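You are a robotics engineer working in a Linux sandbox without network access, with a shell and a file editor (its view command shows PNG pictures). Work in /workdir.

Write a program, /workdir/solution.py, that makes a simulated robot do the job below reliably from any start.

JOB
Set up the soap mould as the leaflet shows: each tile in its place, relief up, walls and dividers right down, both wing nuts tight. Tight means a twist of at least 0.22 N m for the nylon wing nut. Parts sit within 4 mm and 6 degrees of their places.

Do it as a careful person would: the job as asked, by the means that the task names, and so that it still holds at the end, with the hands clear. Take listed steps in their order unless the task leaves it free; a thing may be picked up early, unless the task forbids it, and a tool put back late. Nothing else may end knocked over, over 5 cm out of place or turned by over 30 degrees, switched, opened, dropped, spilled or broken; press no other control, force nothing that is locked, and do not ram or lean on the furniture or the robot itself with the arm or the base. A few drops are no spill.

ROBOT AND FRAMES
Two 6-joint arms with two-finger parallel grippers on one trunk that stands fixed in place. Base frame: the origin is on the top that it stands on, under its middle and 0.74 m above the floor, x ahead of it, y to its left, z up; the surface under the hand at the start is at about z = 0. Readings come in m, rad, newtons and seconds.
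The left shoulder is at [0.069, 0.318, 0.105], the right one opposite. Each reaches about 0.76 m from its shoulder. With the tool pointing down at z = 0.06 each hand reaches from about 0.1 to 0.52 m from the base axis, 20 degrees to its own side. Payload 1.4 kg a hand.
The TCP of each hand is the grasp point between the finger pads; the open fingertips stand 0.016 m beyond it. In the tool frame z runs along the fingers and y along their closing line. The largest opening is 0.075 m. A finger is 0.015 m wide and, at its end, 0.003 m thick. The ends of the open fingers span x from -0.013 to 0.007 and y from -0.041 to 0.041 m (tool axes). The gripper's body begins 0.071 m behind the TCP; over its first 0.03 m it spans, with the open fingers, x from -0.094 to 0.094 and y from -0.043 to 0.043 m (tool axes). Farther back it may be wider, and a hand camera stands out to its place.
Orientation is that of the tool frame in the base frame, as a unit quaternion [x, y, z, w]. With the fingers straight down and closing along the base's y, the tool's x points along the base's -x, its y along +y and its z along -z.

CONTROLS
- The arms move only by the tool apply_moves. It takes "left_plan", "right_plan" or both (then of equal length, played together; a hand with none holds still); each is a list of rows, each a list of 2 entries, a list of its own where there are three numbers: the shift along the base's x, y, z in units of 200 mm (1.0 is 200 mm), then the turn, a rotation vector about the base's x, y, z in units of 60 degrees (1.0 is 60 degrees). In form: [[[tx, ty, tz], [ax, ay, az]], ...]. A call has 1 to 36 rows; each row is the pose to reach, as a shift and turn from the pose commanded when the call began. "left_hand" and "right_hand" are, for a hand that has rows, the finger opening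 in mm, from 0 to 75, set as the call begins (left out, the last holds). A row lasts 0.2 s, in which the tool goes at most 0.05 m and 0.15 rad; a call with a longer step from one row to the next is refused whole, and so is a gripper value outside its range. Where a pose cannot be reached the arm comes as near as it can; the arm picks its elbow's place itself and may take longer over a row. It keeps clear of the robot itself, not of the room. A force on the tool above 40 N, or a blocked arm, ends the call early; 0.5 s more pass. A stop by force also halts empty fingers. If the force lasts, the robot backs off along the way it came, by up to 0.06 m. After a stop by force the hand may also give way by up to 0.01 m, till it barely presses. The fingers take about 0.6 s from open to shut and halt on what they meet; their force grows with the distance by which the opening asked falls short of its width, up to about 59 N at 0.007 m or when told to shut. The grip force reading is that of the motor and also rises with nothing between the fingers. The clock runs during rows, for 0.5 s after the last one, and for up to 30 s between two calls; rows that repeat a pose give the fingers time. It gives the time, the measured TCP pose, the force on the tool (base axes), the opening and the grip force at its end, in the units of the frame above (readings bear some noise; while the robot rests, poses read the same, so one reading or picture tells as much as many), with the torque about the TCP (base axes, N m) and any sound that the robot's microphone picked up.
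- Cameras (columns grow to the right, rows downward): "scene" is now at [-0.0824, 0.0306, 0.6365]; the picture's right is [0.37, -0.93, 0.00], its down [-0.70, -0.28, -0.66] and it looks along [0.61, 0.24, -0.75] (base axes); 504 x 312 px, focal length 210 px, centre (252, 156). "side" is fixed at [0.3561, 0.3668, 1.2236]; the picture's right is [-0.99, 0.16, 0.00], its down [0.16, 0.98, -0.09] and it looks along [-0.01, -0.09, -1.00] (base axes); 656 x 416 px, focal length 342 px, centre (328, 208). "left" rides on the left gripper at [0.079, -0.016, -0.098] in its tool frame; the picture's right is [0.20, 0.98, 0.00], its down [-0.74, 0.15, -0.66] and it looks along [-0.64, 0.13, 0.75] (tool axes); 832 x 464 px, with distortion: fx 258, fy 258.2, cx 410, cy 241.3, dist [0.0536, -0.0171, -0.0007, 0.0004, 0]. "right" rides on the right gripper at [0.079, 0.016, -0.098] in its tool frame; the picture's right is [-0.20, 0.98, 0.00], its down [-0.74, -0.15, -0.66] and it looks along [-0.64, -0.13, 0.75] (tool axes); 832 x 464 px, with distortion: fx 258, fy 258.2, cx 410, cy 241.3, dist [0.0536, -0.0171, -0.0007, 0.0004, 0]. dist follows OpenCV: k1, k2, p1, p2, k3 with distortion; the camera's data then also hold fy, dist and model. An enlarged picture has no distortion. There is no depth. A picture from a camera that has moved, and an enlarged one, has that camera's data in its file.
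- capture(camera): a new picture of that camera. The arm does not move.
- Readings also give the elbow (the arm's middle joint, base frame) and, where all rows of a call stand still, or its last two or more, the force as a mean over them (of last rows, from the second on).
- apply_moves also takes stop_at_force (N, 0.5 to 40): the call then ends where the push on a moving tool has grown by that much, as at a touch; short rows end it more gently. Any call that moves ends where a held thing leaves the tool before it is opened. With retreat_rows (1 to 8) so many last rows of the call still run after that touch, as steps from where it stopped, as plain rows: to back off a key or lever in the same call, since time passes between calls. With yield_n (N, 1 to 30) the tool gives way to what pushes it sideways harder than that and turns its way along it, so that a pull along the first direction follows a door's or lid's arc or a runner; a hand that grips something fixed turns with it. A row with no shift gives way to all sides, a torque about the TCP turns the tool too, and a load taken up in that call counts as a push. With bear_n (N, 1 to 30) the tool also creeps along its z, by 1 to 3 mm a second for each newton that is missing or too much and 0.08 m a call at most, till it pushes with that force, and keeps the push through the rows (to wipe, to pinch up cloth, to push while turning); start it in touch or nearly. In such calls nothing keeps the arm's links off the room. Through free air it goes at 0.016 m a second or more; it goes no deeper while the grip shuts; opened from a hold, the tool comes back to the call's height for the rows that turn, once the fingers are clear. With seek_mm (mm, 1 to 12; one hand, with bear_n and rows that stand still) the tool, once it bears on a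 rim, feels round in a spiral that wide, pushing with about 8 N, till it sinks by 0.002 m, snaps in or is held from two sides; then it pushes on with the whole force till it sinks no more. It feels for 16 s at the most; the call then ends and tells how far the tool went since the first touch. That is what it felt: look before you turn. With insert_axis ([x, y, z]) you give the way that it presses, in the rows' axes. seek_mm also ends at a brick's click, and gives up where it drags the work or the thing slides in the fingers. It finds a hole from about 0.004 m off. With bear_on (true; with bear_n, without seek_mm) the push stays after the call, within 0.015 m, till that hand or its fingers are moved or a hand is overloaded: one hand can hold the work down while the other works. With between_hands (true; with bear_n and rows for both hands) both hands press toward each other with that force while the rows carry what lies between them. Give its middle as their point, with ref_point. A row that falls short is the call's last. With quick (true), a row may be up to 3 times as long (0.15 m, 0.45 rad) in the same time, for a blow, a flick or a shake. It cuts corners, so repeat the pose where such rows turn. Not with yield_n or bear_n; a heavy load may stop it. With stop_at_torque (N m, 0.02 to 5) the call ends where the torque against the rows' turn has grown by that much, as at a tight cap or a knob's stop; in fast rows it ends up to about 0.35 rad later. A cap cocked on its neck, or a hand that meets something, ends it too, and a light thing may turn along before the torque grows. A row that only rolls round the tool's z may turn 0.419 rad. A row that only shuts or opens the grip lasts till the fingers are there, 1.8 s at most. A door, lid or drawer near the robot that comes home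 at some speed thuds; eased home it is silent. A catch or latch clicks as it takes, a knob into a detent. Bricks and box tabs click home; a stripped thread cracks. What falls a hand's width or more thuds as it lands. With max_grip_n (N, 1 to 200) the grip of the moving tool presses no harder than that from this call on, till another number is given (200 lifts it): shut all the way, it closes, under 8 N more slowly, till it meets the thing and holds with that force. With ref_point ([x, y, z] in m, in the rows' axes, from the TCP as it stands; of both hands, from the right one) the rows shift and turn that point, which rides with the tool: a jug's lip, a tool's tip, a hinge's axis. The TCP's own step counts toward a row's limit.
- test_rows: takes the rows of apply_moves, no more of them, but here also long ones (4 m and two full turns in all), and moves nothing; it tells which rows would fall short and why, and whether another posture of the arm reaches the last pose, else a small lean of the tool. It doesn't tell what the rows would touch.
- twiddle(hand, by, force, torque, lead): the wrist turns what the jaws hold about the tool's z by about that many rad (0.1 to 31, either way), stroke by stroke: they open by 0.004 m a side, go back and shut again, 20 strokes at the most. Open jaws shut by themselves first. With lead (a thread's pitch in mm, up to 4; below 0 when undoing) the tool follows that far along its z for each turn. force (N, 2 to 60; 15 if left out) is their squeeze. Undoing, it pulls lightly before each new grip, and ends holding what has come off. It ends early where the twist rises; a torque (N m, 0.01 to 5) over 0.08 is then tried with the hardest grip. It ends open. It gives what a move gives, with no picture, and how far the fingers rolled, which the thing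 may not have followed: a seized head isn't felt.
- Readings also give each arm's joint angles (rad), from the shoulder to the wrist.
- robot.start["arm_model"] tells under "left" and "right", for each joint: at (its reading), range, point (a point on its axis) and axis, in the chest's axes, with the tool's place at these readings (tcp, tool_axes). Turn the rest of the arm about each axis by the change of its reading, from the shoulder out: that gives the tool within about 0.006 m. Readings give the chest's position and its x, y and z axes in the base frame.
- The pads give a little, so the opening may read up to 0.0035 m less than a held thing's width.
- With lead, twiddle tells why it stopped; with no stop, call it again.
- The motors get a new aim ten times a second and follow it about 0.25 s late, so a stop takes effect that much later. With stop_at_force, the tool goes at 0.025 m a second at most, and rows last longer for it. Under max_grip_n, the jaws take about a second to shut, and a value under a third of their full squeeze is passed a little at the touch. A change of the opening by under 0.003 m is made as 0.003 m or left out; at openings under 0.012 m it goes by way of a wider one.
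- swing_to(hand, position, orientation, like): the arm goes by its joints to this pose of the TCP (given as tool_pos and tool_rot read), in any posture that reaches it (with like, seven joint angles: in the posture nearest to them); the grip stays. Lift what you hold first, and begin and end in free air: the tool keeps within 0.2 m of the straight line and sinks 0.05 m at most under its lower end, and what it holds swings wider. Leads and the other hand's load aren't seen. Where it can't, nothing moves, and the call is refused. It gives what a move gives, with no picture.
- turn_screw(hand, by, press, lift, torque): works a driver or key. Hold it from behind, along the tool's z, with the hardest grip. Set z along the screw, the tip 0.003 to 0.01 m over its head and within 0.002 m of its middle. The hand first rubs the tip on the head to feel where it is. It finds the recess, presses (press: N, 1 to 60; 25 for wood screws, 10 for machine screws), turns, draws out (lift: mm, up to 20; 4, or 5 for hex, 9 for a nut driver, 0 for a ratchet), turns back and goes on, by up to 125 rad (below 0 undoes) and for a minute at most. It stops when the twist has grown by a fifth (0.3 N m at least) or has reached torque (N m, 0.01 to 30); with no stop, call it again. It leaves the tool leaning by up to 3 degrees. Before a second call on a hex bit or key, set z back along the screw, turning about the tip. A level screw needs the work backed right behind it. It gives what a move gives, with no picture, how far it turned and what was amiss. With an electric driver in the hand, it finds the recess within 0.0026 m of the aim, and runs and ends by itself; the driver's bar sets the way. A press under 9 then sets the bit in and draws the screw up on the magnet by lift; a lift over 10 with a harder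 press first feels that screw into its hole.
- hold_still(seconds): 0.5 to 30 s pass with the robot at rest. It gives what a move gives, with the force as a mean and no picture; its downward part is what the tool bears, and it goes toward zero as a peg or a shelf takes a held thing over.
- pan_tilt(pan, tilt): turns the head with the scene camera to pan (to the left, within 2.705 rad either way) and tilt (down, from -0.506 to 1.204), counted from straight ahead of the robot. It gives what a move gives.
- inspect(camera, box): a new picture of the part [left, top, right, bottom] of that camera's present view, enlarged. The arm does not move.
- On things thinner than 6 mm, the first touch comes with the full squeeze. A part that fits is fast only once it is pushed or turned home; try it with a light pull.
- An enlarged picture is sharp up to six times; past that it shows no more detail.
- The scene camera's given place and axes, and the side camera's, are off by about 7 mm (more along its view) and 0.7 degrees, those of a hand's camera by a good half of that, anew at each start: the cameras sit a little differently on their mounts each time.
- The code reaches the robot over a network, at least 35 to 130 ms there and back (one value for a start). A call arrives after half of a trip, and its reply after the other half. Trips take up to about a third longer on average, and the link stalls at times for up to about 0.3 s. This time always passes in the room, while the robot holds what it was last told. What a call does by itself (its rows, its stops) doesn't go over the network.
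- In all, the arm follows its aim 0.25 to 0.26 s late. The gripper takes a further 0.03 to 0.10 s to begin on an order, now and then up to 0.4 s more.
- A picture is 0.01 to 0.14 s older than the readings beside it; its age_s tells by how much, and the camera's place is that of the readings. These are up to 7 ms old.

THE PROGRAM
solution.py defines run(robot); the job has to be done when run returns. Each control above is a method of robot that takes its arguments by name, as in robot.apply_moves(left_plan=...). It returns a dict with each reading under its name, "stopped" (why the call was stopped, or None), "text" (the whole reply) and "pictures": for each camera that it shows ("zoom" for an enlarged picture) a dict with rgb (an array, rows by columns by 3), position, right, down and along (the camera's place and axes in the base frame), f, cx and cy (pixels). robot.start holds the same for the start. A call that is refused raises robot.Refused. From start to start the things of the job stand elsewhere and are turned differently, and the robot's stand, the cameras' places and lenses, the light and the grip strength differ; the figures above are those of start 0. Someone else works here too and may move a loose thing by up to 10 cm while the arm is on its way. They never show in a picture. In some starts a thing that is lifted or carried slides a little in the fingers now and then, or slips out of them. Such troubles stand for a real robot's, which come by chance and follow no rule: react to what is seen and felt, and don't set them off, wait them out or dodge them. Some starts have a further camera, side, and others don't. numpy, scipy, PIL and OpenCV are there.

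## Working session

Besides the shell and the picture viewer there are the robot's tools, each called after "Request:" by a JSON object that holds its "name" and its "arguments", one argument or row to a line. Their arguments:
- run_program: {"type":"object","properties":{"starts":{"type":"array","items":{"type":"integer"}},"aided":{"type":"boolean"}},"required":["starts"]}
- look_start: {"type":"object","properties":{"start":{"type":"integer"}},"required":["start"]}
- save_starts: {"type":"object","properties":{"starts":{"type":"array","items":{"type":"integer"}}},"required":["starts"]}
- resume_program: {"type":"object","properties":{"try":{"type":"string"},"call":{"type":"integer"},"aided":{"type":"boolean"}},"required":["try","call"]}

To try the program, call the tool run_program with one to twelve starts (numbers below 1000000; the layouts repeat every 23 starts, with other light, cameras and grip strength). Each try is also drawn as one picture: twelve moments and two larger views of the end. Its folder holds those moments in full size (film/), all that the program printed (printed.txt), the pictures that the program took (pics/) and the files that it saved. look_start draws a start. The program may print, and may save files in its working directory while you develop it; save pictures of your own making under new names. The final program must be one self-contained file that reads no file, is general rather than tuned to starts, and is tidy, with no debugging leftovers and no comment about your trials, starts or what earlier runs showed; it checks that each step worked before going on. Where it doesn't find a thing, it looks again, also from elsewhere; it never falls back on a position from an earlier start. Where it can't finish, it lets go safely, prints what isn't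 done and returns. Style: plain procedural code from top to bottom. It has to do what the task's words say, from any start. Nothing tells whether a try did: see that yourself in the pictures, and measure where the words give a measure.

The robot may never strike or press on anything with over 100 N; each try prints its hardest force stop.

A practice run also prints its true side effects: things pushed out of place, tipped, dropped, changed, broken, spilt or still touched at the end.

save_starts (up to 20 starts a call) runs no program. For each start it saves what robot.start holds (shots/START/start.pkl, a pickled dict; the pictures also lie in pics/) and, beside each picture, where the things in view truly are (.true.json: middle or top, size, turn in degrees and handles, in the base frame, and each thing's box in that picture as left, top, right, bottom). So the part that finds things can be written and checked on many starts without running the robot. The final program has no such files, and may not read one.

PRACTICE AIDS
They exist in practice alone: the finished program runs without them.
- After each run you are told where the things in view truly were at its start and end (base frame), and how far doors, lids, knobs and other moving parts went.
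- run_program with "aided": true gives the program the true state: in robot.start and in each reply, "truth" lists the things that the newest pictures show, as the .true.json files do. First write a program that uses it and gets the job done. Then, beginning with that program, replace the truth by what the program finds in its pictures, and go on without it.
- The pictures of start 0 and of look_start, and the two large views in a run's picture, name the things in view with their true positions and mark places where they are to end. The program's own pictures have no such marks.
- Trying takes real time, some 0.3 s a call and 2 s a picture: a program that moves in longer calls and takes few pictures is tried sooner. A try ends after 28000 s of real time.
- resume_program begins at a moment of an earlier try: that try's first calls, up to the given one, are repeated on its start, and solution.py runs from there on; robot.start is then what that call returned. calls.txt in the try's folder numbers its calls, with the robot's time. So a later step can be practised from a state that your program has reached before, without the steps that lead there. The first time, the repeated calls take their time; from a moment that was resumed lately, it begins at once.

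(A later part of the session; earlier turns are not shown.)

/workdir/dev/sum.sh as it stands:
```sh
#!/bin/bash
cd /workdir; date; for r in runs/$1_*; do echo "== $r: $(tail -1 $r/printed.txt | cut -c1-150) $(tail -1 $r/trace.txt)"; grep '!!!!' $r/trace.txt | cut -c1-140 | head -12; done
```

Request:
{"name": "run_program", "arguments": {
  "starts": [151,152,153,154,155,156]
}}

```text
start 151: the program ran to its end; ended at 1563 s after 869 calls; force stops 0; side effects: none; picture: runs/070_start151/film.png
truly, at the start (base frame, m): mould base middle [0.278, 0.202, 0.047], turned -89.0 degrees; flower tile middle [0.439, 0.049, 0.007], turned -132.0 degrees; sun tile middle [0.642, -0.026, 0.007], turned -164.0 degrees; leaf tile middle [0.411, -0.143, 0.007], turned -27.0 degrees; leaf tile middle [0.505, -0.031, 0.007], turned -1.0 degrees; sun tile middle [0.399, -0.042, 0.007], turned -3.0 degrees; flower tile middle [0.543, -0.183, 0.007], turned 105.0 degrees; long divider middle [0.395, 0.519, 0.03], turned -5.0 degrees; side wall middle [0.407, 0.407, 0.025], turned -172.0 degrees; end block middle [0.387, -0.266, 0.025], turned -10.0 degrees; short divider middle [0.329, 0.574, 0.03], turned -5.0 degrees; clamp cleat middle [0.251, 0.727, 0.012], turned 137.0 degrees; side wall middle [0.389, 0.461, 0.025], turned 1.0 degrees; end block middle [0.283, -0.075, 0.025], turned -146.0 degrees; short divider middle [0.469, 0.561, 0.03], turned -5.0 degrees; clamp cleat middle [0.425, 0.692, 0.012], turned 17.0 degrees
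truly, at the end (base frame, m): mould base middle [0.278, 0.203, 0.047], turned -89.0 degrees; flower tile middle [0.25, 0.275, 0.025], turned -89.0 degrees; sun tile middle [0.305, 0.203, 0.025], turned -89.0 degrees; leaf tile middle [0.253, 0.129, 0.025], turned 91.0 degrees; leaf tile middle [0.304, 0.276, 0.025], turned 91.0 degrees; sun tile middle [0.252, 0.202, 0.025], turned 91.0 degrees; flower tile middle [0.306, 0.13, 0.025], turned 91.0 degrees; long divider middle [0.279, 0.202, 0.043], turned -89.0 degrees; side wall middle [0.22, 0.201, 0.043], turned 91.0 degrees; end block middle [0.277, 0.326, 0.043], turned 91.0 degrees; short divider middle [0.28, 0.165, 0.043], turned 1.0 degrees; clamp cleat middle [0.276, 0.325, 0.07], turned 91.0 degrees; side wall middle [0.337, 0.204, 0.043], turned -89.0 degrees; end block middle [0.281, 0.079, 0.043], turned -89.0 degrees; short divider middle [0.278, 0.238, 0.043], turned 1.0 degrees; clamp cleat middle [0.281, 0.079, 0.07], turned -89.0 degrees
Setback: the sun is not where it was seen
The mould is set up.

start 152: the program ran to its end; ended at 1557 s after 912 calls; force stops 0; side effects: none; picture: runs/070_start152/film.png
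truly, at the start (base frame, m): mould base middle [0.311, 0.025, 0.047], turned -99.0 degrees; flower tile middle [0.463, -0.116, 0.007], turned 0.0 degrees; sun tile middle [0.514, -0.316, 0.007], turned 137.0 degrees; leaf tile middle [0.303, -0.35, 0.007], turned 6.0 degrees; leaf tile middle [0.503, -0.188, 0.007], turned 10.0 degrees; sun tile middle [0.382, -0.291, 0.007], turned 82.0 degrees; flower tile middle [0.485, -0.416, 0.007], turned 61.0 degrees; long divider middle [0.329, 0.331, 0.03], turned 10.0 degrees; side wall middle [0.335, 0.226, 0.025], turned -5.0 degrees; end block middle [0.313, -0.518, 0.025], turned -180.0 degrees; short divider middle [0.252, 0.367, 0.03], turned 10.0 degrees; clamp cleat middle [0.241, 0.529, 0.012], turned -38.0 degrees; side wall middle [0.38, 0.27, 0.025], turned 0.0 degrees; end block middle [0.197, -0.315, 0.025], turned 90.0 degrees; short divider middle [0.39, 0.39, 0.03], turned 10.0 degrees; clamp cleat middle [0.477, 0.507, 0.012], turned -47.0 degrees
truly, at the end (base frame, m): mould base middle [0.311, 0.026, 0.047], turned -100.0 degrees; flower tile middle [0.297, 0.102, 0.025], turned 81.0 degrees; sun tile middle [0.337, 0.022, 0.025], turned -100.0 degrees; leaf tile middle [0.273, -0.042, 0.025], turned 81.0 degrees; leaf tile middle [0.349, 0.094, 0.025], turned 81.0 degrees; sun tile middle [0.284, 0.03, 0.025], turned 80.0 degrees; flower tile middle [0.325, -0.051, 0.025], turned -99.0 degrees; long divider middle [0.31, 0.026, 0.043], turned -99.0 degrees; side wall middle [0.369, 0.017, 0.043], turned -100.0 degrees; end block middle [0.331, 0.148, 0.043], turned 80.0 degrees; short divider middle [0.304, -0.01, 0.043], turned -10.0 degrees; clamp cleat middle [0.331, 0.146, 0.07], turned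 -100.0 degrees; side wall middle [0.253, 0.035, 0.043], turned 80.0 degrees; end block middle [0.291, -0.096, 0.043], turned -99.0 degrees; short divider middle [0.316, 0.061, 0.043], turned -9.0 degrees; clamp cleat middle [0.29, -0.096, 0.07], turned -100.0 degrees
Setback: the sun slipped out of the fingers
The mould is set up.

start 153: the program ran to its end; ended at 1676 s after 956 calls; force stops 0; side effects: none; picture: runs/070_start153/film.png
truly, at the start (base frame, m): mould base middle [0.255, 0.103, 0.047], turned 164.0 degrees; flower tile middle [0.426, -0.07, 0.007], turned -135.0 degrees; sun tile middle [0.591, -0.213, 0.007], turned 2.0 degrees; leaf tile middle [0.236, -0.245, 0.007], turned 67.0 degrees; leaf tile middle [0.552, -0.128, 0.007], turned -35.0 degrees; sun tile middle [0.316, -0.192, 0.007], turned 99.0 degrees; flower tile middle [0.563, -0.306, 0.007], turned 150.0 degrees; long divider middle [0.371, 0.386, 0.03], turned -1.0 degrees; side wall middle [0.295, 0.276, 0.025], turned 2.0 degrees; end block middle [0.292, -0.073, 0.025], turned -118.0 degrees; short divider middle [0.302, 0.435, 0.03], turned -1.0 degrees; clamp cleat middle [0.275, 0.547, 0.012], turned 114.0 degrees; side wall middle [0.314, 0.332, 0.025], turned 0.0 degrees; end block middle [0.413, -0.383, 0.025], turned 127.0 degrees; short divider middle [0.442, 0.432, 0.03], turned -1.0 degrees; clamp cleat middle [0.471, 0.521, 0.012], turned -60.0 degrees
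truly, at the end (base frame, m): mould base middle [0.256, 0.104, 0.047], turned 164.0 degrees; flower tile middle [0.178, 0.098, 0.025], turned 164.0 degrees; sun tile middle [0.263, 0.13, 0.025], turned -16.0 degrees; leaf tile middle [0.318, 0.058, 0.025], turned 164.0 degrees; leaf tile middle [0.193, 0.15, 0.025], turned -16.0 degrees; sun tile middle [0.248, 0.078, 0.025], turned 164.0 degrees; flower tile middle [0.333, 0.109, 0.025], turned 164.0 degrees; long divider middle [0.255, 0.103, 0.043], turned -16.0 degrees; side wall middle [0.239, 0.047, 0.043], turned 164.0 degrees; end block middle [0.137, 0.138, 0.043], turned 164.0 degrees; short divider middle [0.289, 0.093, 0.043], turned 74.0 degrees; clamp cleat middle [0.137, 0.139, 0.07], turned -17.0 degrees; side wall middle [0.271, 0.16, 0.043], turned -16.0 degrees; end block middle [0.374, 0.069, 0.043], turned -16.0 degrees; short divider middle [0.219, 0.113, 0.043], turned -106.0 degrees; clamp cleat middle [0.373, 0.069, 0.07], turned 164.0 degrees
The mould is set up.

start 154: the program ran to its end; ended at 1636 s after 933 calls; force stops 0; side effects: none; picture: runs/070_start154/film.png
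truly, at the start (base frame, m): mould base middle [0.279, 0.04, 0.047], turned 87.0 degrees; flower tile middle [0.425, -0.135, 0.007], turned -17.0 degrees; sun tile middle [0.475, -0.258, 0.007], turned 3.0 degrees; leaf tile middle [0.426, -0.346, 0.007], turned 8.0 degrees; leaf tile middle [0.521, -0.194, 0.007], turned -2.0 degrees; sun tile middle [0.379, -0.257, 0.007], turned 133.0 degrees; flower tile middle [0.616, -0.25, 0.007], turned 55.0 degrees; long divider middle [0.324, 0.316, 0.03], turned -2.0 degrees; side wall middle [0.362, 0.229, 0.025], turned -2.0 degrees; end block middle [0.21, -0.342, 0.025], turned -42.0 degrees; short divider middle [0.255, 0.366, 0.03], turned -2.0 degrees; clamp cleat middle [0.156, 0.447, 0.012], turned 93.0 degrees; side wall middle [0.364, 0.274, 0.025], turned 2.0 degrees; end block middle [0.408, -0.436, 0.025], turned -58.0 degrees; short divider middle [0.395, 0.362, 0.03], turned -2.0 degrees; clamp cleat middle [0.404, 0.575, 0.012], turned 73.0 degrees
truly, at the end (base frame, m): mould base middle [0.278, 0.04, 0.047], turned 86.0 degrees; flower tile middle [0.3, -0.035, 0.025], turned 86.0 degrees; sun tile middle [0.304, 0.038, 0.025], turned 86.0 degrees; leaf tile middle [0.247, -0.031, 0.025], turned 87.0 degrees; leaf tile middle [0.31, 0.111, 0.025], turned 86.0 degrees; sun tile middle [0.251, 0.041, 0.025], turned -94.0 degrees; flower tile middle [0.257, 0.114, 0.025], turned 85.0 degrees; long divider middle [0.278, 0.039, 0.043], turned -94.0 degrees; side wall middle [0.336, 0.036, 0.043], turned -94.0 degrees; end block middle [0.287, 0.163, 0.043], turned 86.0 degrees; short divider middle [0.275, 0.003, 0.043], turned -4.0 degrees; clamp cleat middle [0.286, 0.162, 0.07], turned 86.0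 degrees; side wall middle [0.219, 0.044, 0.043], turned 86.0 degrees; end block middle [0.27, -0.083, 0.043], turned -94.0 degrees; short divider middle [0.28, 0.076, 0.043], turned -3.0 degrees; clamp cleat middle [0.27, -0.083, 0.07], turned 86.0 degrees
The mould is set up.

start 155: the program ran to its end; ended at 1402 s after 778 calls; force stops 0; side effects: none; picture: runs/070_start155/film.png
truly, at the start (base frame, m): mould base middle [0.287, 0.178, 0.047], turned -96.0 degrees; flower tile middle [0.334, -0.039, 0.007], turned 18.0 degrees; sun tile middle [0.483, -0.129, 0.007], turned -5.0 degrees; leaf tile middle [0.229, -0.215, 0.007], turned -131.0 degrees; leaf tile middle [0.452, -0.001, 0.007], turned -123.0 degrees; sun tile middle [0.333, -0.147, 0.007], turned 12.0 degrees; flower tile middle [0.443, -0.2, 0.007], turned 179.0 degrees; long divider middle [0.312, 0.463, 0.03], turned 1.0 degrees; side wall middle [0.321, 0.373, 0.025], turned 4.0 degrees; end block middle [0.194, -0.071, 0.025], turned -139.0 degrees; short divider middle [0.241, 0.51, 0.03], turned 1.0 degrees; clamp cleat middle [0.272, 0.658, 0.012], turned -32.0 degrees; side wall middle [0.33, 0.42, 0.025], turned 0.0 degrees; end block middle [0.306, -0.318, 0.025], turned 107.0 degrees; short divider middle [0.381, 0.513, 0.03], turned 1.0 degrees; clamp cleat middle [0.402, 0.699, 0.012], turned 149.0 degrees
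truly, at the end (base frame, m): mould base middle [0.287, 0.179, 0.047], turned -96.0 degrees; flower tile middle [0.267, 0.254, 0.025], turned -96.0 degrees; sun tile middle [0.313, 0.176, 0.025], turned 84.0 degrees; leaf tile middle [0.253, 0.108, 0.025], turned -96.0 degrees; leaf tile middle [0.32, 0.249, 0.025], turned -96.0 degrees; sun tile middle [0.26, 0.181, 0.025], turned 84.0 degrees; flower tile middle [0.306, 0.104, 0.025], turned -96.0 degrees; long divider middle [0.286, 0.177, 0.043], turned -96.0 degrees; side wall middle [0.345, 0.173, 0.043], turned -96.0 degrees; end block middle [0.274, 0.056, 0.043], turned -95.0 degrees; short divider middle [0.289, 0.214, 0.043], turned -5.0 degrees; clamp cleat middle [0.299, 0.3, 0.07], turned -96.0 degrees; side wall middle [0.228, 0.184, 0.043], turned 84.0 degrees; end block middle [0.299, 0.301, 0.043], turned 84.0 degrees; short divider middle [0.283, 0.142, 0.043], turned -5.0 degrees; clamp cleat middle [0.275, 0.056, 0.07], turned 85.0 degrees
The mould is set up.

start 156: the program ran to its end; ended at 1651 s after 932 calls; force stops 0; side effects: none; picture: runs/070_start156/film.png
truly, at the start (base frame, m): mould base middle [0.26, 0.025, 0.047], turned 79.0 degrees; flower tile middle [0.423, -0.227, 0.007], turned -22.0 degrees; sun tile middle [0.519, -0.271, 0.007], turned -18.0 degrees; leaf tile middle [0.365, -0.344, 0.007], turned 55.0 degrees; leaf tile middle [0.501, -0.125, 0.007], turned -82.0 degrees; sun tile middle [0.231, -0.204, 0.007], turned -136.0 degrees; flower tile middle [0.517, -0.385, 0.007], turned 165.0 degrees; long divider middle [0.393, 0.31, 0.03], turned 1.0 degrees; side wall middle [0.325, 0.223, 0.025], turned 0.0 degrees; end block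 middle [0.187, -0.293, 0.025], turned 88.0 degrees; short divider middle [0.322, 0.357, 0.03], turned 1.0 degrees; clamp cleat middle [0.159, 0.422, 0.012], turned -23.0 degrees; side wall middle [0.396, 0.267, 0.025], turned 3.0 degrees; end block middle [0.47, -0.493, 0.025], turned -63.0 degrees; short divider middle [0.462, 0.359, 0.03], turned 1.0 degrees; clamp cleat middle [0.412, 0.497, 0.012], turned 121.0 degrees
truly, at the end (base frame, m): mould base middle [0.26, 0.026, 0.047], turned 79.0 degrees; flower tile middle [0.272, -0.051, 0.025], turned 79.0 degrees; sun tile middle [0.286, 0.021, 0.025], turned 79.0 degrees; leaf tile middle [0.219, -0.04, 0.025], turned 79.0 degrees; leaf tile middle [0.3, 0.093, 0.025], turned 79.0 degrees; sun tile middle [0.234, 0.031, 0.025], turned -101.0 degrees; flower tile middle [0.248, 0.103, 0.025], turned -101.0 degrees; long divider middle [0.259, 0.026, 0.043], turned -101.0 degrees; side wall middle [0.202, 0.037, 0.043], turned 79.0 degrees; end block middle [0.284, 0.146, 0.043], turned 79.0 degrees; short divider middle [0.251, -0.01, 0.043], turned -11.0 degrees; clamp cleat middle [0.235, -0.095, 0.07], turned 79.0 degrees; side wall middle [0.317, 0.014, 0.043], turned -101.0 degrees; end block middle [0.235, -0.095, 0.043], turned -101.0 degrees; short divider middle [0.266, 0.061, 0.043], turned -11.0 degrees; clamp cleat middle [0.284, 0.146, 0.07], turned 78.0 degrees
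Setback: the block slipped out of the fingers
The mould is set up.
```

```bash
cd /workdir && dev/sum.sh 070; cat src/1_geometry.py src/2_shapes.py
```

```text
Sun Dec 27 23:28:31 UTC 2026
== runs/070_start151: The mould is set up. 869 end real=1057
138 !!!! the sun is not where it was seen
== runs/070_start152: The mould is set up. 912 end real=1056
108 !!!! the sun slipped out of the fingers
== runs/070_start153: The mould is set up. 956 end real=1143
== runs/070_start154: The mould is set up. 933 end real=1094
== runs/070_start155: The mould is set up. 778 end real=984
== runs/070_start156: The mould is set up. 932 end real=1127
352 !!!! the block slipped out of the fingers
"""Sets up the soap mould: tiles, side walls, end blocks, dividers, cleats and wing nuts, in the leaflet's order.

Parts are found by fitting their edges to the camera pictures. Part sizes are written in mm, all else is in m and rad.
"""
import cv2
import numpy as np
from scipy.optimize import least_squares
from scipy.spatial import ConvexHull
from scipy.spatial.transform import Rotation


# ---------------------------------------------------------------- poses

def rot(vector):
    return Rotation.from_rotvec(np.array(vector, float)).as_matrix()


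def rotvec(R):
    return Rotation.from_matrix(np.array(R)).as_rotvec()


def about(axis, angle):
    angle, i, j = np.asarray(angle, float), (axis + 1) % 3, (axis + 2) % 3
    R = np.zeros(angle.shape + (3, 3))
    R[..., axis, axis] = 1
    R[..., i, i] = R[..., j, j] = np.cos(angle)
    R[..., j, i], R[..., i, j] = np.sin(angle), -np.sin(angle)
    return R


def rx(angle):
    return about(0, angle)


def ry(angle):
    return about(1, angle)


def rz(angle):
    return about(2, angle)


def pose(R=np.eye(3), p=(0, 0, 0)):
    p = np.asarray(p, float)
    T = np.zeros(np.broadcast_shapes(R.shape[:-2], p.shape[:-1]) + (4, 4))
    T[..., :3, :3], T[..., :3, 3], T[..., 3, 3] = R, p, 1
    return T


def shift(x, y, z):
    return pose(p=(x, y, z))


def inv(T):
    return np.linalg.inv(T)


def apply(T, points):
    return np.asarray(points, float) @ T[:3, :3].T + T[:3, 3]


def nudged(T, d):
    return pose(rot(d[3:]) @ T[:3, :3], T[:3, 3] + d[:3])


def offset(A, B):
    """The shift and turn that take pose B to pose A."""
    return np.r_[A[:3, 3] - B[:3, 3], rotvec(A[:3, :3] @ B[:3, :3].T)]


def turned(T, R, centre):
    return pose(R, centre - R @ centre) @ T


def heading(T):
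    return np.arctan2(T[1, 0], T[0, 0])


def norm(v):
    return np.linalg.norm(v, axis=-1)


def best_of(tries):
    """The first (merit, thing) pair of the highest merit."""
    return max(tries, key=lambda pair: pair[0])


# ---------------------------------------------------------------- the arms

SIDE = {"left": 1.0, "right": -1.0}
ARMS = list(SIDE)
DOWN = np.diag([-1.0, 1.0, -1.0])
Q_LOW = np.array([-2.583, -1.536, 0.035, -1.536, 0.035, -2.059])
Q_HIGH = np.array([3.019, 2.059, 3.054, 1.536, 3.107, 2.059])
Q_REST = np.array([-0.2, -0.6, 1.4, 0.9, np.pi / 2, 0.0])
SHOULDER, UPPER, FORE, FORE_BEND, WRIST = 0.1048, 0.264, np.hypot(0.245, 0.06), np.arctan2(0.06, 0.245), 0.074
TCP_FROM_WRIST = np.array([0.044, 0.0, 0.1662])


def other_arm(arm):
    return ARMS[1 - ARMS.index(arm)]


def arm_foot(arm):
    return np.array([0.06, 0.3 * SIDE[arm], 0.0])


def forward(arm, q):
    """Tool poses for joint angles (the last axis of q)."""
    q, s = np.moveaxis(np.asarray(q, float), -1, 0), -SIDE[arm]
    a1, a2, a3 = q[1], q[1] + q[2] - FORE_BEND, q[1] + q[2] + q[3]
    r = 0.02 + UPPER * np.sin(a1) + FORE * np.sin(a2) + WRIST * np.sin(a3)
    z = SHOULDER + UPPER * np.cos(a1) + FORE * np.cos(a2) + WRIST * np.cos(a3)
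    R = rz(s * q[0]) @ ry(a3 - np.pi) @ rx(-s * (q[4] - np.pi / 2)) @ rz(-s * q[5]) @ DOWN
    return pose(R, arm_foot(arm) + np.stack([r * np.cos(q[0]), s * r * np.sin(q[0]), z], -1) + R @ TCP_FROM_WRIST)


def links(arm, q):
    """The frames of the upper arm, the forearm and the wrist, each at the link's inner end with z along it."""
    upper = pose(rz(-SIDE[arm] * q[..., 0]), arm_foot(arm)) @ pose(ry(q[..., 1]), (0.02, 0, SHOULDER))
    fore = upper @ pose(ry(q[..., 2] - FORE_BEND), (0, 0, UPPER))
    return upper, fore, fore @ pose(ry(q[..., 3] + FORE_BEND), (0, 0, FORE))


def inverse(arm, T):
    """Elbow-up joint angles for tool poses, and how far (rad) each stays inside the arm's reach."""
    s = -SIDE[arm]
    wrist = T[..., :3, 3] - T[..., :3, :3] @ TCP_FROM_WRIST - arm_foot(arm)
    yaw = np.arctan2(wrist[..., 1], wrist[..., 0])
    M = rz(-yaw) @ T[..., :3, :3] @ DOWN
    a3 = np.pi + np.arctan2(M[..., 0, 2], M[..., 2, 2])
    r = np.hypot(wrist[..., 0], wrist[..., 1]) - 0.02 - WRIST * np.sin(a3)
    z = wrist[..., 2] - SHOULDER - WRIST * np.cos(a3)
    cosine = (r * r + z * z - UPPER ** 2 - FORE ** 2) / (2 * UPPER * FORE)
    bend = np.arccos(np.clip(cosine, -1, 0.99))
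    a1 = np.arctan2(r, z) - np.arctan2(FORE * np.sin(bend), UPPER + FORE * np.cos(bend))
    swing, roll = np.arcsin(np.clip(M[..., 1, 2], -1, 1)), np.arctan2(M[..., 1, 0], M[..., 1, 1])
    q = np.stack([s * yaw, a1, bend + FORE_BEND, a3 - a1 - bend - FORE_BEND, np.pi / 2 + s * swing, -s * roll], -1)
    return q, np.minimum((0.97 - cosine) * 1.5, (r - 0.06) * 5)


def sag(q):
    """How far the joints give under the arm's own weight."""
    none = 0 * q[..., 0]
    return 0.008 * np.stack([none, np.sin(q[..., 1]), none, np.sin(q[..., 1:4].sum(-1)), np.cos(q[..., 4]), none], -1)


def read_and_true_joints(job, arm, T):
    """For tool poses: the joint angles as they read and as they truly are, and how far each set stays inside reach."""
    (q, margin), (true_q, true_margin) = (inverse(arm, inv(job["stand"][source]) @ T) for source in (arm, "head"))
    return np.array([q - sag(q) - job["joint_error"][arm], true_q]), np.array([margin, true_margin])


def joints_for(job, arm, T):
    """The joint readings that truly bring the tool to the poses T, and the least margin to a limit."""
    q, margin = read_and_true_joints(job, arm, T)
    return q[0], np.minimum(margin, np.minimum(q - Q_LOW, Q_HIGH - q).min(-1)).min(0)


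def tool_for(job, arm, q):
    q = q + job["joint_error"][arm]
    return job["stand"][arm] @ forward(arm, q + sag(q))


# ---------------------------------------------------------------- shapes, made of convex solids

COLOURS = {"table": (150, 126, 95), "red": (150, 86, 66), "pine": (200, 163, 106), "white": (225, 228, 228),
           "pink": (228, 125, 175), "yellow": (235, 188, 45), "green": (62, 155, 80), "steel": (165, 168, 172),
           "hole": (42, 30, 22), "black": (68, 67, 69), "room": (150, 150, 150), "unknown": (128, 128, 128)}
MATERIALS = list(COLOURS)
ALBEDO = np.array(list(COLOURS.values()), float)


def cuboid(x0, x1, y0, y1, z0, z1):
    return [(x, y, z) for x in (x0, x1) for y in (y0, y1) for z in (z0, z1)]


def bevelled(x0, x1, y0, y1, z0, z1):
    (x0, x1), (y0, y1) = sorted((x0, x1)), sorted((y0, y1))
    return cuboid(x0, x1, y0, y1, z0, z1 - 3) + cuboid(x0 + 1.5, x1 - 1.5, y0 + 1.5, y1 - 1.5, z1, z1)[::2]


def ring(x, z, radius, n=12):
    return [(x + radius * np.cos(a), radius * np.sin(a), z) for a in np.arange(n) * 2 * np.pi / n]


def bore(top, radius):
    return "hole", ring(0, top - 1, radius) + ring(0, top + 0.05, radius)


def shape(solids):
    """Packs (material, corners in mm) pairs into planes for ray casting, boxes and points along the edges."""
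    planes, points, tangents = [], [], []
    for _, corners in solids:
        corners = np.array(corners, float) / 1000
        faces = ConvexHull(corners).equations
        faces = faces[np.unique(np.round(faces, 5) + 0.0, axis=0, return_index=True)[1]]
        on = (np.abs(corners @ faces[:, :3].T + faces[:, 3]) < 2e-6).astype(int)
        for i, j in zip(*np.nonzero(np.triu(on @ on.T >= 2, 1))):
            n = max(int(norm(corners[j] - corners[i]) / 0.001), 1)
            points.append(corners[i] + (np.arange(n)[:, None] + 0.5) / n * (corners[j] - corners[i]))
            tangents.append(np.tile((corners[j] - corners[i]) / n, (n, 1)))
        planes.append(faces)
    boxes = np.array([[np.min(corners, 0), np.max(corners, 0)] for _, corners in solids]) / 1000
    return {"planes": planes, "material": [MATERIALS.index(m) for m, _ in solids], "points": np.vstack(points),
            "tangents": np.vstack(tangents), "boxes": boxes, "box": np.array([boxes[:, 0].min(0), boxes[:, 1].max(0)])}


FLOOR, CLEAT_TOP, STUD_TOP, STUD_X, GROOVE_X = 18, 82, 94, 122.8, 36.5


def base_solids():
    solids = [("red", cuboid(-152, 152, -78, 78, 6, FLOOR)), ("unknown", cuboid(-152, 152, -78, 78, 0, 6))]
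    for k in (-1, 1):
        x = k * STUD_X
        solids += [("red", bevelled(-152, 152, k * 78, k * 66.3, FLOOR, FLOOR + 9)),
                   ("red", bevelled(k * 152, k * 140.6, -66.3, 66.3, FLOOR, FLOOR + 9)),
                   ("steel", ring(x, 79, 3) + ring(x, STUD_TOP - 1, 3) + ring(x, STUD_TOP, 2)),
                   ("unknown", ring(x, FLOOR, 3, 6) + ring(x, 79, 3, 6))]
        solids += [("pine", bevelled(x - 22, x + 22, k * 16.5, k * 36.5, FLOOR, FLOOR + 6)) for x in (-73, 0, 73)]
    return solids


def between_grooves(half_length, half_groove):
    a, b = GROOVE_X - half_groove, GROOVE_X + half_groove
    return [(-half_length, -b), (-a, a), (b, half_length)]


def finger_solids(k):
    def section(z, back, thickness):
        return [(x, k * y, z) for x in (back, 7.5) for y in (0.3, thickness + 0.3)]
    return [section(16, -5, 2.8) + section(-12.7, -27.6, 7.8), section(-12.7, -27.6, 7.8) + section(-60, -48, 27.6)]


def padded(corners, k):
    return [(x + np.sign(x) * 1.2, y + k * (1 if abs(y) > 1 else -1), z + 1.2) for x, y, z in corners]


WING = [(6.5, 1.6), (13.2, 4.2), (19, 12.2), (19, 19.2), (14.3, 21), (6, 11.1)]
SHAPES = {
    "base": shape(base_solids()),
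    "rack": shape([("pine", cuboid(x - 8, x + 8, a, b, 0, top)) for x in (-105, -35, 35, 105)
                   for a, b, top in ((-36, -26.6, 20.5), (-21.4, 21.4, 20.5), (26.6, 36, 20.5), (-36, 36, 5))]
                  + [("pine", cuboid(-105, 105, -10, 10, 0, 5))]),
    "leaf": shape([("green", cuboid(-33.5, 33.5, -23.5, 23.5, 0, 12.3))]),
    "sun": shape([("yellow", cuboid(-33.5, 33.5, -23.5, 23.5, 0, 12.3))]),
    "flower": shape([("pink", cuboid(-33.5, 33.5, -23.5, 23.5, 0, 12.3))]),
    "wall": shape([("pine", cuboid(-140, 140, -2, 7, 0, 50))]
                  + [("pine", cuboid(a, b, -7, -2, 0, 50)) for a, b in between_grooves(140, 2.9)]
                  + [("hole", cuboid(x - 2.9, x + 2.9, -6.7, -2, 0.5, 49.5)) for x in (-GROOVE_X, GROOVE_X)]),
    "block": shape([("pine", cuboid(-10, 15, -51, 51, 0, 50)), bore(50, 3.75)]
                   + [("hole", cuboid(-14.7, -10, -2.9, 2.9, 0.5, 49.5))]
                   + [("pine", cuboid(-15, -10, k * 2.9, k * 51, 0, 50)) for k in (-1, 1)]),
    "long divider": shape([("white", cuboid(-111.5, 111.5, -2, 2, 0, 25))]
                          + [("white", cuboid(a, b, -2, 2, 25, 50)) for a, b in between_grooves(111.5, 2.7)]),
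    "short divider": shape([("white", cuboid(-55.5, 55.5, -2, 2, 25, 50))]
                           + [("white", cuboid(k * 2.7, k * 55.5, -2, 2, 0, 25)) for k in (-1, 1)]),
    "cleat": shape([("red", cuboid(-15, 15, -78, 78, 10, 24)), bore(24, 3.85)]
                   + [("red", cuboid(-15, 15, k * 68, k * 78, 0, 10)) for k in (-1, 1)]),
    "nut": shape([("black", ring(0, 0, 7.5, 16) + ring(0, 10.8, 7.5, 16)), bore(10.8, 3.5)]
                 + [("black", [(k * x, y, z) for x, z in WING for y in (-1.8, 1.8)]) for k in (-1, 1)]),
}
TILES, DIVIDERS = ("leaf", "sun", "flower"), ("long divider", "short divider")
FINGERS = {k: shape(list(zip(("black", "unknown"), finger_solids(k)))) for k in (-1, 1)}
FINGER_MASKS = {k: shape([("unknown", padded(corners, k)) for corners in finger_solids(k)]) for k in (-1, 1)}
HAND_MASK = shape([("unknown", cuboid(-82, 12, -68, 68, -110, -56)), ("unknown", cuboid(-88, 0, -45, 45, -270, -110)),
                   ("unknown", cuboid(60, 105, -38, 38, -125, -78)), ("unknown", cuboid(0, 65, -22, 22, -150, -105))])
LINK_MASK = shape([("unknown", cuboid(-58, 58, -48, 48, -45, 300))])
FOOT_MASK = shape([("unknown", cuboid(-58, 58, -48, 48, 0, 150)), ("unknown", cuboid(-48, 48, -112, 112, 0, 6))])
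WRIST_MASK = shape([("unknown", cuboid(-92, 35, -36, 36, 35, 108))])


def place_on_base(x, y, z, yaw):
    return pose(rz(yaw), np.array([x, y, z]) / 1000)


# The leaflet's steps. Each lists (kind, pose on the base); the tile pattern looks the same from either long side.
# A nut is listed where it rests on its stud before the thread takes.
STEPS = [
    [(kind, place_on_base(k * x, k * 26.5, FLOOR, 0)) for k in (-1, 1) for x, kind in zip((-73, 0, 73), TILES)],
    [("wall", place_on_base(0, 59, FLOOR, 0)), ("wall", place_on_base(0, -59, FLOOR, np.pi))],
    [("block", place_on_base(STUD_X, 0, FLOOR, 0)), ("block", place_on_base(-STUD_X, 0, FLOOR, np.pi))],
    [("long divider", place_on_base(0, 0, FLOOR, 0))],
    [("short divider", place_on_base(k * GROOVE_X, 0, FLOOR, np.pi / 2)) for k in (-1, 1)],
    [("cleat", place_on_base(k * STUD_X, 0, CLEAT_TOP - 24, 0)) for k in (-1, 1)],
    [("nut", place_on_base(k * STUD_X, 0, CLEAT_TOP + 6, 0)) for k in (-1, 1)],
]

# The heights over its seat at which a part meets an edge of the mould and may catch.
CATCHES = {**dict.fromkeys(TILES, (0.006,)), "wall": (0.013, 0.008), "block": (0.076, 0.05, 0.013),
           "long divider": (0.05, 0.013), "short divider": (0.05, 0.025, 0.013),
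           "cleat": (0.026, 0.01), "nut": (0.006,)}
ENTRY = {kind: heights[0] for kind, heights in CATCHES.items()}


def middle(kind):
    return SHAPES[kind]["box"].mean(0)


def alike(kind):
    """The turns that leave a part looking the same."""
    half_turn = ry(np.pi) if kind == "wall" else rx(np.pi) if kind == "block" else rz(np.pi)
    return [np.eye(4), turned(np.eye(4), half_turn, middle(kind))]


def flipped(kind):
    """The half turn that leaves a part's outline as it is but brings its grooves, slots or relief to the other side."""
    return turned(np.eye(4), rz(np.pi) if kind in ("wall", "block") else rx(np.pi), middle(kind))


def resting(kind, R, x=0.0, y=0.0):
    """The pose of a part that is turned by R and lies on the bench with its middle over x, y."""
    centre = R @ middle(kind)
    return pose(R, [x - centre[0], y - centre[1], -(SHAPES[kind]["points"] @ R[2]).min()])


def rest_turns(kind):
    """The ways in which a part can lie on the bench, the usual one first."""
    if kind == "nut":
        return [rx(np.pi / 2) @ rz(roll) for roll in (0.26, -0.26, 0)] + [np.eye(3), rx(np.pi / 2 + 0.51)]
    over = {"wall": [rx(np.pi / 2), rx(-np.pi / 2)], "block": [ry(np.pi / 2), ry(-np.pi / 2)],
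            "cleat": [ry(np.pi / 2), ry(np.pi)], **dict.fromkeys(DIVIDERS, [rx(np.pi / 2)]), "base": [], "rack": []}
    return [np.eye(3)] + over.get(kind, [rx(np.pi)])


def levelled(kind, T):
    """The nearest pose in which the part rests on the bench, and how far (m, at its ends) T is from that."""
    ups = np.array([(R @ turn[:3, :3])[2] for R in rest_turns(kind) for turn in alike(kind)])
    up = T[:3, :3] @ ups[np.argmax(ups @ T[2, :3])]
    righting = rot(np.cross(up, [0, 0, 1]) / np.sinc(np.arccos(min(up[2], 1)) / np.pi))
    flat = resting(kind, righting @ T[:3, :3], *apply(T, middle(kind))[:2])
    return flat, apart(kind, T, flat)


def lies_flat(kind, T):
    """Whether it is a nut that lies on the bench, on its hub and one wing tip or both."""
    return kind == "nut" and -0.65 < T[2, 2] < 0.5 and T[2, 3] < 0.014


def corners_of(box):
    return np.array(cuboid(*box.T.ravel()))


def apart(kind, A, B):
    """The farthest that a corner of a part lies from where it would be in another pose."""
    corners = corners_of(SHAPES[kind]["box"])
    return norm(apply(A, corners) - apply(B, corners)).max()


def nearest_alike(kind, goal, T):
    return min((goal @ turn for turn in alike(kind)), key=lambda A: apart(kind, A, T))
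```

```bash
cd /workdir && cat src/8_handling.py
```

```text
# ---------------------------------------------------------------- taking and placing

def yaw_spread(kind, mm):
    return np.degrees(mm / 1000 / norm(SHAPES[kind]["box"][1, :2]))


def sight(job, arm, name):
    """Fits a part that is about to be taken, and where the hand truly is, to a picture from that hand."""
    kind = job["kind"][name]
    view = look(job, arm, outline(job, name, margin=0.012))
    scene, before = scene_now(job)
    frame, roll = pose(rz(heading(before[name])), before[name][:3, 3]), 12 if lies_flat(kind, before[name]) else 0.3
    tries = []
    for mm in (3, 1.5, 8):
        if job["held"]:
            poses = search([view], scene, before, [name], {name}, mm, 0.7 * mm)
            lying = prior(name, None, poses[name], 4, 3)
        else:
            poses = search([view], scene, before, [name], {name}, (mm, mm, 1),
                           (0.3, roll, yaw_spread(kind, mm * 0.7)), frame)
            poses[name] = right_way_round([view], scene, poses, name, kind)
            sunk = apply(before[name], middle(kind))[2] - apply(poses[name], middle(kind))[2]
            lying = belief(job, name, dict(poses, **{name: shift(0, 0, sunk) @ poses[name]}))
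        result = fit([view], scene, poses, [belief(job, arm, poses), lying], {name})
        tries.append((shows(job, result, name), result))
        if tries[-1][0] > 0.7:
            break
    merit, result = best_of(tries)
    if merit > (0.5 if kind == "nut" else 0.4):
        return adopt(job, result, [name], arm)
    raise Setback(f"the {kind} is not where it was seen")


def grip(job, name, grasp):
    """Brings the open fingers around a part that has just been sighted, and shuts them on it."""
    kind, arm, T = job["kind"][name], grasp["arm"], job["poses"][name]
    target = as_gripped(kind, T) @ grasp["tool"]
    low = lies_flat(kind, T) or outline(job, name)[:, 2].max() < 0.008
    if low:
        line_up(job, arm, shift(0, 0, 0.008) @ target, target[None, :3, 3], 0.001)
        lower(job, arm, shift(0, 0, -0.004) @ target)
    else:
        near = target @ shift(0, 0, -0.02)
        line_up(job, arm, near, near[None, :3, 3], 0.0012, target[:3, 2])
        reach(job, arm, target, step=0.006, stop_at_force=18)
        for _ in range(4):
            error = offset(target, tool(job, arm))[:3]
            if max(abs(error[2]), abs(error @ target[:3, 2])) > 0.0015:
                reach(job, arm, target, step=0.006, stop_at_force=18)
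    if norm(offset(target, tool(job, arm))[:3] * [1, 1, 0.65 if low else 1]) > 0.005:
        raise Setback(f"the fingers do not get around the {kind}")
    set_jaws(job, arm, 0)
    width, rough = opening(job, arm), grasp["index"] is None
    if width < 0.001 or not (rough or -0.005 < width - grasp["width"] < 0.002):
        raise Setback(f"the fingers shut to {width * 1000:.1f} mm on the {kind}")
    slip = offset(inv(tool(job, arm)) @ target, np.eye(4)) * [1, 0, 1, 0, 1, 0]
    in_hand = inv(tool(job, arm)) @ T if rough else nudged(np.eye(4), slip) @ inv(grasp["tool"])
    least_opening = max(width - 0.008, width / 3) * (0.15 if rough else 1)
    job["held"] = dict(grasp, name=name, in_hand=in_hand, checked=False, setbacks=0, least_opening=least_opening)


def pick(job, plan):
    """Takes the part and lifts it, unless it is a wall that needs just a push. Gives False if a new plan is needed."""
    name, grasp = plan["name"], plan["grasp"]
    kind, arm, planned = job["kind"][name], grasp["arm"], job["poses"][name]
    target = as_gripped(kind, planned) @ grasp["tool"]
    travel_to(job, arm, target @ BACK_OFF, jaws_for(arm, target, grasp["width"], obstacles(job, [name])))
    job["doubted"].add(name)
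    if on_mould(job, name):
        locate(job, arm, name, planned)
    else:
        sight(job, arm, name)
    if apart(kind, planned, job["poses"][name]) < 0.008:
        grip(job, name, grasp)
    job["doubted"].remove(name)
    if not job["held"]:
        return False
    if kind == "wall" and "seat" in plan and sits_in(job, name, plan["seat"], 0.002):
        return True
    lift = 0.03
    if on_mould(job, name):
        lift = np.clip(STUD_TOP / 1000 - outline(job, name)[:, 2].min(), lift,
                       ENTRY[kind] + 0.01 + lift * (kind in TILES + ("nut",)))
    stopped = glide(job, arm, [shift(0, 0, lift) @ tool(job, arm)], step=0.01)
    if stopped:
        raise Setback(f"lifting the {kind} was stopped: {stopped}")
    return True


def slide(job, plan):
    """Bears on a tile with the shut fingers and slides it along. Where it ends up is left to be seen."""
    name, arm, touch = plan["name"], plan["grasp"]["arm"], plan["grasp"]["tool"]
    planned = job["poses"][name]
    travel_to(job, arm, planned @ touch @ BACK_OFF, 0.02)
    job["doubted"].add(name)
    sight(job, arm, name)
    if apart(job["kind"][name], planned, job["poses"][name]) < 0.008:
        job["nudged"].append(name)
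        target = pose(p=job["poses"][name][:3, 3] - planned[:3, 3]) @ planned @ touch
        set_jaws(job, arm, 0, 5)
        line_up(job, arm, shift(0, 0, 0.012) @ target, target[None, :3, 3], 0.003)
        lower(job, arm, shift(0, 0, -0.003) @ target)
        glide(job, arm, [shift(0, 0, -0.004) @ plan["slide"] @ aim(job, arm)], step=0.006)
        glide(job, arm, [shift(0, 0, 0.03) @ tool(job, arm)], step=0.008)
        job["poses"][name] = plan["slide"] @ job["poses"][name]


def on_mould(job, name):
    """Whether some of a part lies over the mould's base."""
    points = apply(inv(job["poses"]["base"]) @ job["poses"][name], SHAPES[job["kind"][name]]["points"])
    return (np.abs(points[:, :2]) < SHAPES["base"]["box"][1, :2] - 0.003).all(1).any()


def hand_over(job, plan):
    """Holds the part out, has the other hand take it, and lets go."""
    name, given, grasp = plan["name"], job["held"], plan["next grasp"]
    giver, taker, back = given["arm"], grasp["arm"], shift(0, 0, -HAND_OVER_BACK)
    travel_to(job, giver, plan["goal"] @ inv(given["in_hand"]))
    travel_to(job, taker, job["poses"][name] @ grasp["tool"] @ back, grasp["width"] + HAND_OVER_GAP)
    sight(job, taker, name)
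    grip(job, name, grasp)
    set_jaws(job, giver, given["width"] + HAND_OVER_GAP)
    glide(job, giver, [aim(job, giver) @ back], step=0.008)
    rest(job, giver)


def locate(job, arm, name, goal):
    """Fits the hand, the mould and a part that is held or just put down to pictures from the hand and the head."""
    held = job["held"] is not None
    scene, before = scene_now(job)
    points = np.vstack([outline(job, name, goal, 0.012), outline(job, name, before[name])])
    face(job, np.vstack([outline(job, "base"), points]))
    along = (points - goal[:3, 3]) @ goal[:3, 0]
    groups = [points[along < 0], points[along > 0]] if np.ptp(along) > 0.2 else [points]
    views = [look(job, arm, points)] + [look(job, "head", group) for group in groups]
    if job["kind"][name] == "nut":
        views.append(look(job, arm, outline(job, "base")))
    scene, before = scene_now(job)
    bodies = [other for other in mould(job) if other != name] + [name]
    priors = [belief(job, body, before) for body in [arm, "head"] + bodies]
    tries = []
    for spread in (0, 1, 3, 6):
        poses = before
        if spread:
            poses = search(views[:1], scene, poses, [arm] + [name] * held,
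                           set(bodies[:-1]), 1.5 * spread, 0.2 * spread, frame=goal)
            poses = search(views, scene, poses, [name], {name}, np.multiply(spread, (2, 0.3, 2) if held else 1.5),
                           np.multiply(spread, (0.5, 2.5, 0.5) if held else 1.5), frame=poses[arm] if held else None)
        result = fit(views, scene, poses, priors, set(bodies))
        tries.append((min(shows(job, result, name), total_share(result, bodies[:-1])) - 0.01 * spread, result))
        if tries[-1][0] > (0.6 if spread else 0.7):
            break
    merit, result = best_of(tries)
    if merit < 0.4:
        raise Setback(f"the {job['kind'][name]} or the mould is not where it should be")
    adopt(job, result, bodies, arm)


def placed_of(job, kind):
    return [job["poses"][name] for name in job["placed"] if job["kind"][name] == kind]


def wall_faces(job, goal):
    """For each wall, how far to the side of an end block's seat its inner face stands."""
    ends = [(k * STUD_X / 1000, -0.007, 0.025) for k in (-1, 1)]
    return {name: min(apply(inv(goal) @ job["poses"][name], ends), key=norm)[1]
            for name in job["placed"] if job["kind"][name] == "wall"}


def aimed(job, goal, kind, T):
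    """Where to take a part that is at T and goes to goal, allowing for how the walls, grooves and slots stand."""
    if kind == "block" and T[2, 3] - goal[2, 3] < ENTRY[kind] - 0.003:
        return goal @ shift(0, np.clip(1.5 * sum(wall_faces(job, goal).values()), -0.0015, 0.0015), 0)
    if kind not in DIVIDERS:
        return goal
    to_goal = inv(goal)
    if kind == "long divider":
        ends = np.array([apply(to_goal @ T, (-0.0125, 0, 0.04)) for T in placed_of(job, "block")])
        by_blocks, by_walls = ends[:, 0].mean(), np.mean([(to_goal @ T)[0, 3] for T in placed_of(job, "wall")])
        along = np.clip(by_walls, by_blocks - 0.0005, by_blocks + 0.0005)
    else:
        def nearest(T, y):
            return min(apply(to_goal @ T, [(k * GROOVE_X / 1000, y, 0.04) for k in (-1, 1)]), key=lambda p: abs(p[1]))
        slot = nearest(placed_of(job, "long divider")[0], 0)
        ends, along = np.array([nearest(T, -0.0045) for T in placed_of(job, "wall")] + [slot]), slot[0]
    slope, across = np.polyfit(ends[:, 0], ends[:, 1], 1)
    return goal @ pose(rz(slope), (along, across, 0))


def scrub(job, arm, kind, size):
    """Rubs and rocks the held part, along and across itself, while it bears lightly on what it has caught on."""
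    start, t = aim(job, arm), np.arange(1, 37) / 36
    T, half = start @ job["held"]["in_hand"], SHAPES[kind]["box"][1, :2]
    long, short, up = T[:3, half.argmax()], T[:3, half.argmin()], np.array([0, 0, 1])
    rock, swivel = np.cross(up, long) * 0.6 * (kind != "nut") / max(half.max(), 0.05), up * 0.5 / max(half.max(), 0.08)
    phases = 2 * np.pi * np.outer(t, (3, 3, 4, 2.5)) + [0, np.pi / 2, 0, 0]
    waves = size * np.minimum(4 * np.minimum(t, 1 - t), 1)[:, None] * np.sin(phases)
    rows = [pose(p=a * long + c * short) @ turned(start, rot(b * rock + d * swivel), apply(T, middle(kind)))
            for a, b, c, d in waves]
    play(job, arm, joints_for(job, arm, np.array(rows))[0])


def let_go(job):
    """Opens the fingers and draws them back along their length."""
    held = job["held"]
    name, arm = held["name"], held["arm"]
    T = tool(job, arm)
    job["poses"][name], job["held"] = T @ held["in_hand"], None
    job["doubted"].add(name)
    set_jaws(job, arm, jaws_for(arm, T, held["width"], obstacles(job, [name])))
    glide(job, arm, [aim(job, arm) @ BACK_OFF], step=0.008)


def misfit(kind, T, goal):
    """How far a part's corners lie beside, and above, where they would be at the goal."""
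    corners = corners_of(SHAPES[kind]["box"])
    gap = apply(T, corners) - apply(nearest_alike(kind, goal, T), corners)
    return norm(gap[:, :2]).max(), gap[:, 2].max()


def next_stop(kind, top):
    """The height at which to look whether the part has got past the next edge."""
    ahead = [height for height in CATCHES[kind] if top > height - 0.0045]
    return max(min(ahead[0], top) - 0.006, 0) if ahead and kind != "wall" else 0


def work_in(job, arm, name, on_base):
    """Brings the held part from over its seat right down into it, edge by edge, and tries again where it catches."""
    kind, rng = job["kind"][name], np.random.default_rng(job["setbacks"])
    stop, trim, misses, jams, unsure = None, None, 0, 0, True
    while misses < 10:
        if unsure:
            locate(job, arm, name, job["poses"]["base"] @ on_base)
            job["held"]["checked"] = True
        T = tool(job, arm) @ job["held"]["in_hand"]
        goal = aimed(job, job["poses"]["base"] @ on_base, kind, T)
        target, top = goal @ inv(job["held"]["in_hand"]), misfit(kind, T, goal)[1]
        beside = stop is not None and norm(offset(T, goal)[:2]) > (0.003 if kind == "nut" else 0.006)
        caught = beside or (stop is not None and top > stop + 0.004)
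        past_last_edge = (top < CATCHES[kind][-1] - 0.0005
                          and norm(offset(T, goal)[:2]) < (0.0015 if kind in ("nut", "wall") else 0.003))
        if stop == 0 and (not caught or misses >= 2 and past_last_edge):
            return
        on_walls = caught and kind == "block" and abs(top - CATCHES[kind][1]) < 0.005
        misses, jams = misses + caught, jams + on_walls
        if jams == 3:
            faces = wall_faces(job, job["poses"]["base"] @ on_base)
            del job["placed"][min(faces, key=lambda wall: abs(faces[wall]))]
            raise Setback("a wall stands too far in for the end block")
        if caught and misses % 2 and not (beside or on_walls):
            scrub(job, arm, kind, 0.003 if kind == "nut" else 0.006)
        else:
            if caught or stop is None:
                lift = 0.008 + beside * max(ENTRY[kind] - top, 0)
                top = ENTRY[kind] + 0.004 if beside else top
                over = shift(0, 0, min(top + 0.002, ENTRY[kind]) + 0.004)
                target = pose(p=np.r_[rng.normal(size=2) * 0.0006 * (misses > 2), 0]) @ target
                if caught:
                    glide(job, arm, [nudged(shift(0, 0, lift) @ tool(job, arm), trim)], step=0.006)
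                bore_first = kind in ("block", "cleat", "nut") and top > ENTRY[kind] - 0.004
                feet = apply(over @ goal, corners_of(SHAPES[kind]["box"] * [1, 1, 0]) * (not bore_first))
                line_up(job, arm, over @ target, feet, 0.0005 if kind in DIVIDERS + ("nut",) else 0.0008, trim=trim)
                trim = lag(job, arm)
            stop = next_stop(kind, top)
        above = lower(job, arm, shift(0, 0, stop - 0.002 * (stop == 0)) @ target, press=2.5 if kind == "nut" else 4)
        unsure = above > 0.003 + 0.002 * (stop == 0) or kind in DIVIDERS + ("wall", "nut")
    raise Setback(f"the {kind} does not go in")


def push_outward(job, arm, name, seat):
    """Sets a wall that is down right against the base's rim, to leave room for the end blocks."""
    for push in (0.009, 0.011, 0.013):
        goal, T = job["poses"]["base"] @ seat, tool(job, arm)
        wall = nearest_alike("wall", T @ job["held"]["in_hand"], goal)
        if push > 0.01 and apply(inv(goal) @ wall, [(-0.13, 0, 0), (0.13, 0, 0)])[:, 1].min() > -0.0005:
            return
        square = turned(T, rz(heading(goal @ inv(wall))), T[:3, 3])
        eased = nudged(shift(0, 0, 0.003) @ square, job["hanging"]["lag"])
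        for share in (0, 0.35, 0.7, 1):
            glide(job, arm, [pose(p=share * push * goal[:3, 1]) @ eased], step=0.003)
            eased[2, 3] -= 1.5 * max(tool(job, arm)[2, 3] - T[2, 3] - 0.001, 0)
        if lower(job, arm, pose(p=0.003 * goal[:3, 1] - [0, 0, 0.001]) @ square) > 0.0035:
            work_in(job, arm, name, inv(job["poses"]["base"]) @ nearest_alike("wall", goal, T @ job["held"]["in_hand"]))
        locate(job, arm, name, goal)


def put_in(job, plan):
    name, arm, seat = plan["name"], plan["grasp"]["arm"], plan["seat"]
    kind, on_base = job["kind"][name], inv(job["poses"]["base"]) @ plan["goal"]
    if kind != "wall" or not sits_in(job, name, seat, 0.002):
        clear_of_studs = shift(-0.1 * seat[0, 3] * (kind in TILES), 0,
                               ENTRY[kind] + (0.032 if kind == "long divider" else 0.018))
        travel_to(job, arm, job["poses"]["base"] @ clear_of_studs @ on_base @ inv(job["held"]["in_hand"]))
        work_in(job, arm, name, on_base)
    if kind == "wall":
        push_outward(job, arm, name, seat)
    ease_off(job, arm, 0.003 * (kind == "wall") * (job["poses"]["base"] @ seat)[:3, 1])
    let_go(job)
    job["placed"][name], job["poses"][name] = seat, job["poses"]["base"] @ on_base
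    if kind != "nut":
        locate(job, arm, name, job["poses"][name])
        if not sits_in(job, name, seat):
            raise Setback(f"the {kind} is not right down in its place")
    job["doubted"].remove(name)
    job["failed"].pop(kind, None)


def sits_in(job, name, seat, slack=0.0):
    kind, T = job["kind"][name], inv(job["poses"]["base"]) @ job["poses"][name]
    if kind == "nut":
        return norm(offset(T, seat)[:2]) < 0.005 and T[2, 2] > 0.9 and abs(T[2, 3] - seat[2, 3]) < 0.01
    beside, above = misfit(kind, T, seat)
    return beside < 0.0035 + slack and above < 0.0025 + slack


def put_down(job, plan):
    """Stands the held part on the bench, to take it again in another way."""
    name, arm = plan["name"], plan["grasp"]["arm"]
    target = plan["goal"] @ inv(job["held"]["in_hand"])
    travel_to(job, arm, shift(0, 0, 0.025) @ target)
    line_up(job, arm, shift(0, 0, 0.012) @ target, target[None, :3, 3], 0.002)
    lower(job, arm, shift(0, 0, -0.002) @ target, press=2.5)
    ease_off(job, arm)
    let_go(job)
    job["poses"][name] = levelled(job["kind"][name], job["poses"][name])[0]
    if "rough" not in plan:
        job["doubted"].remove(name)
```

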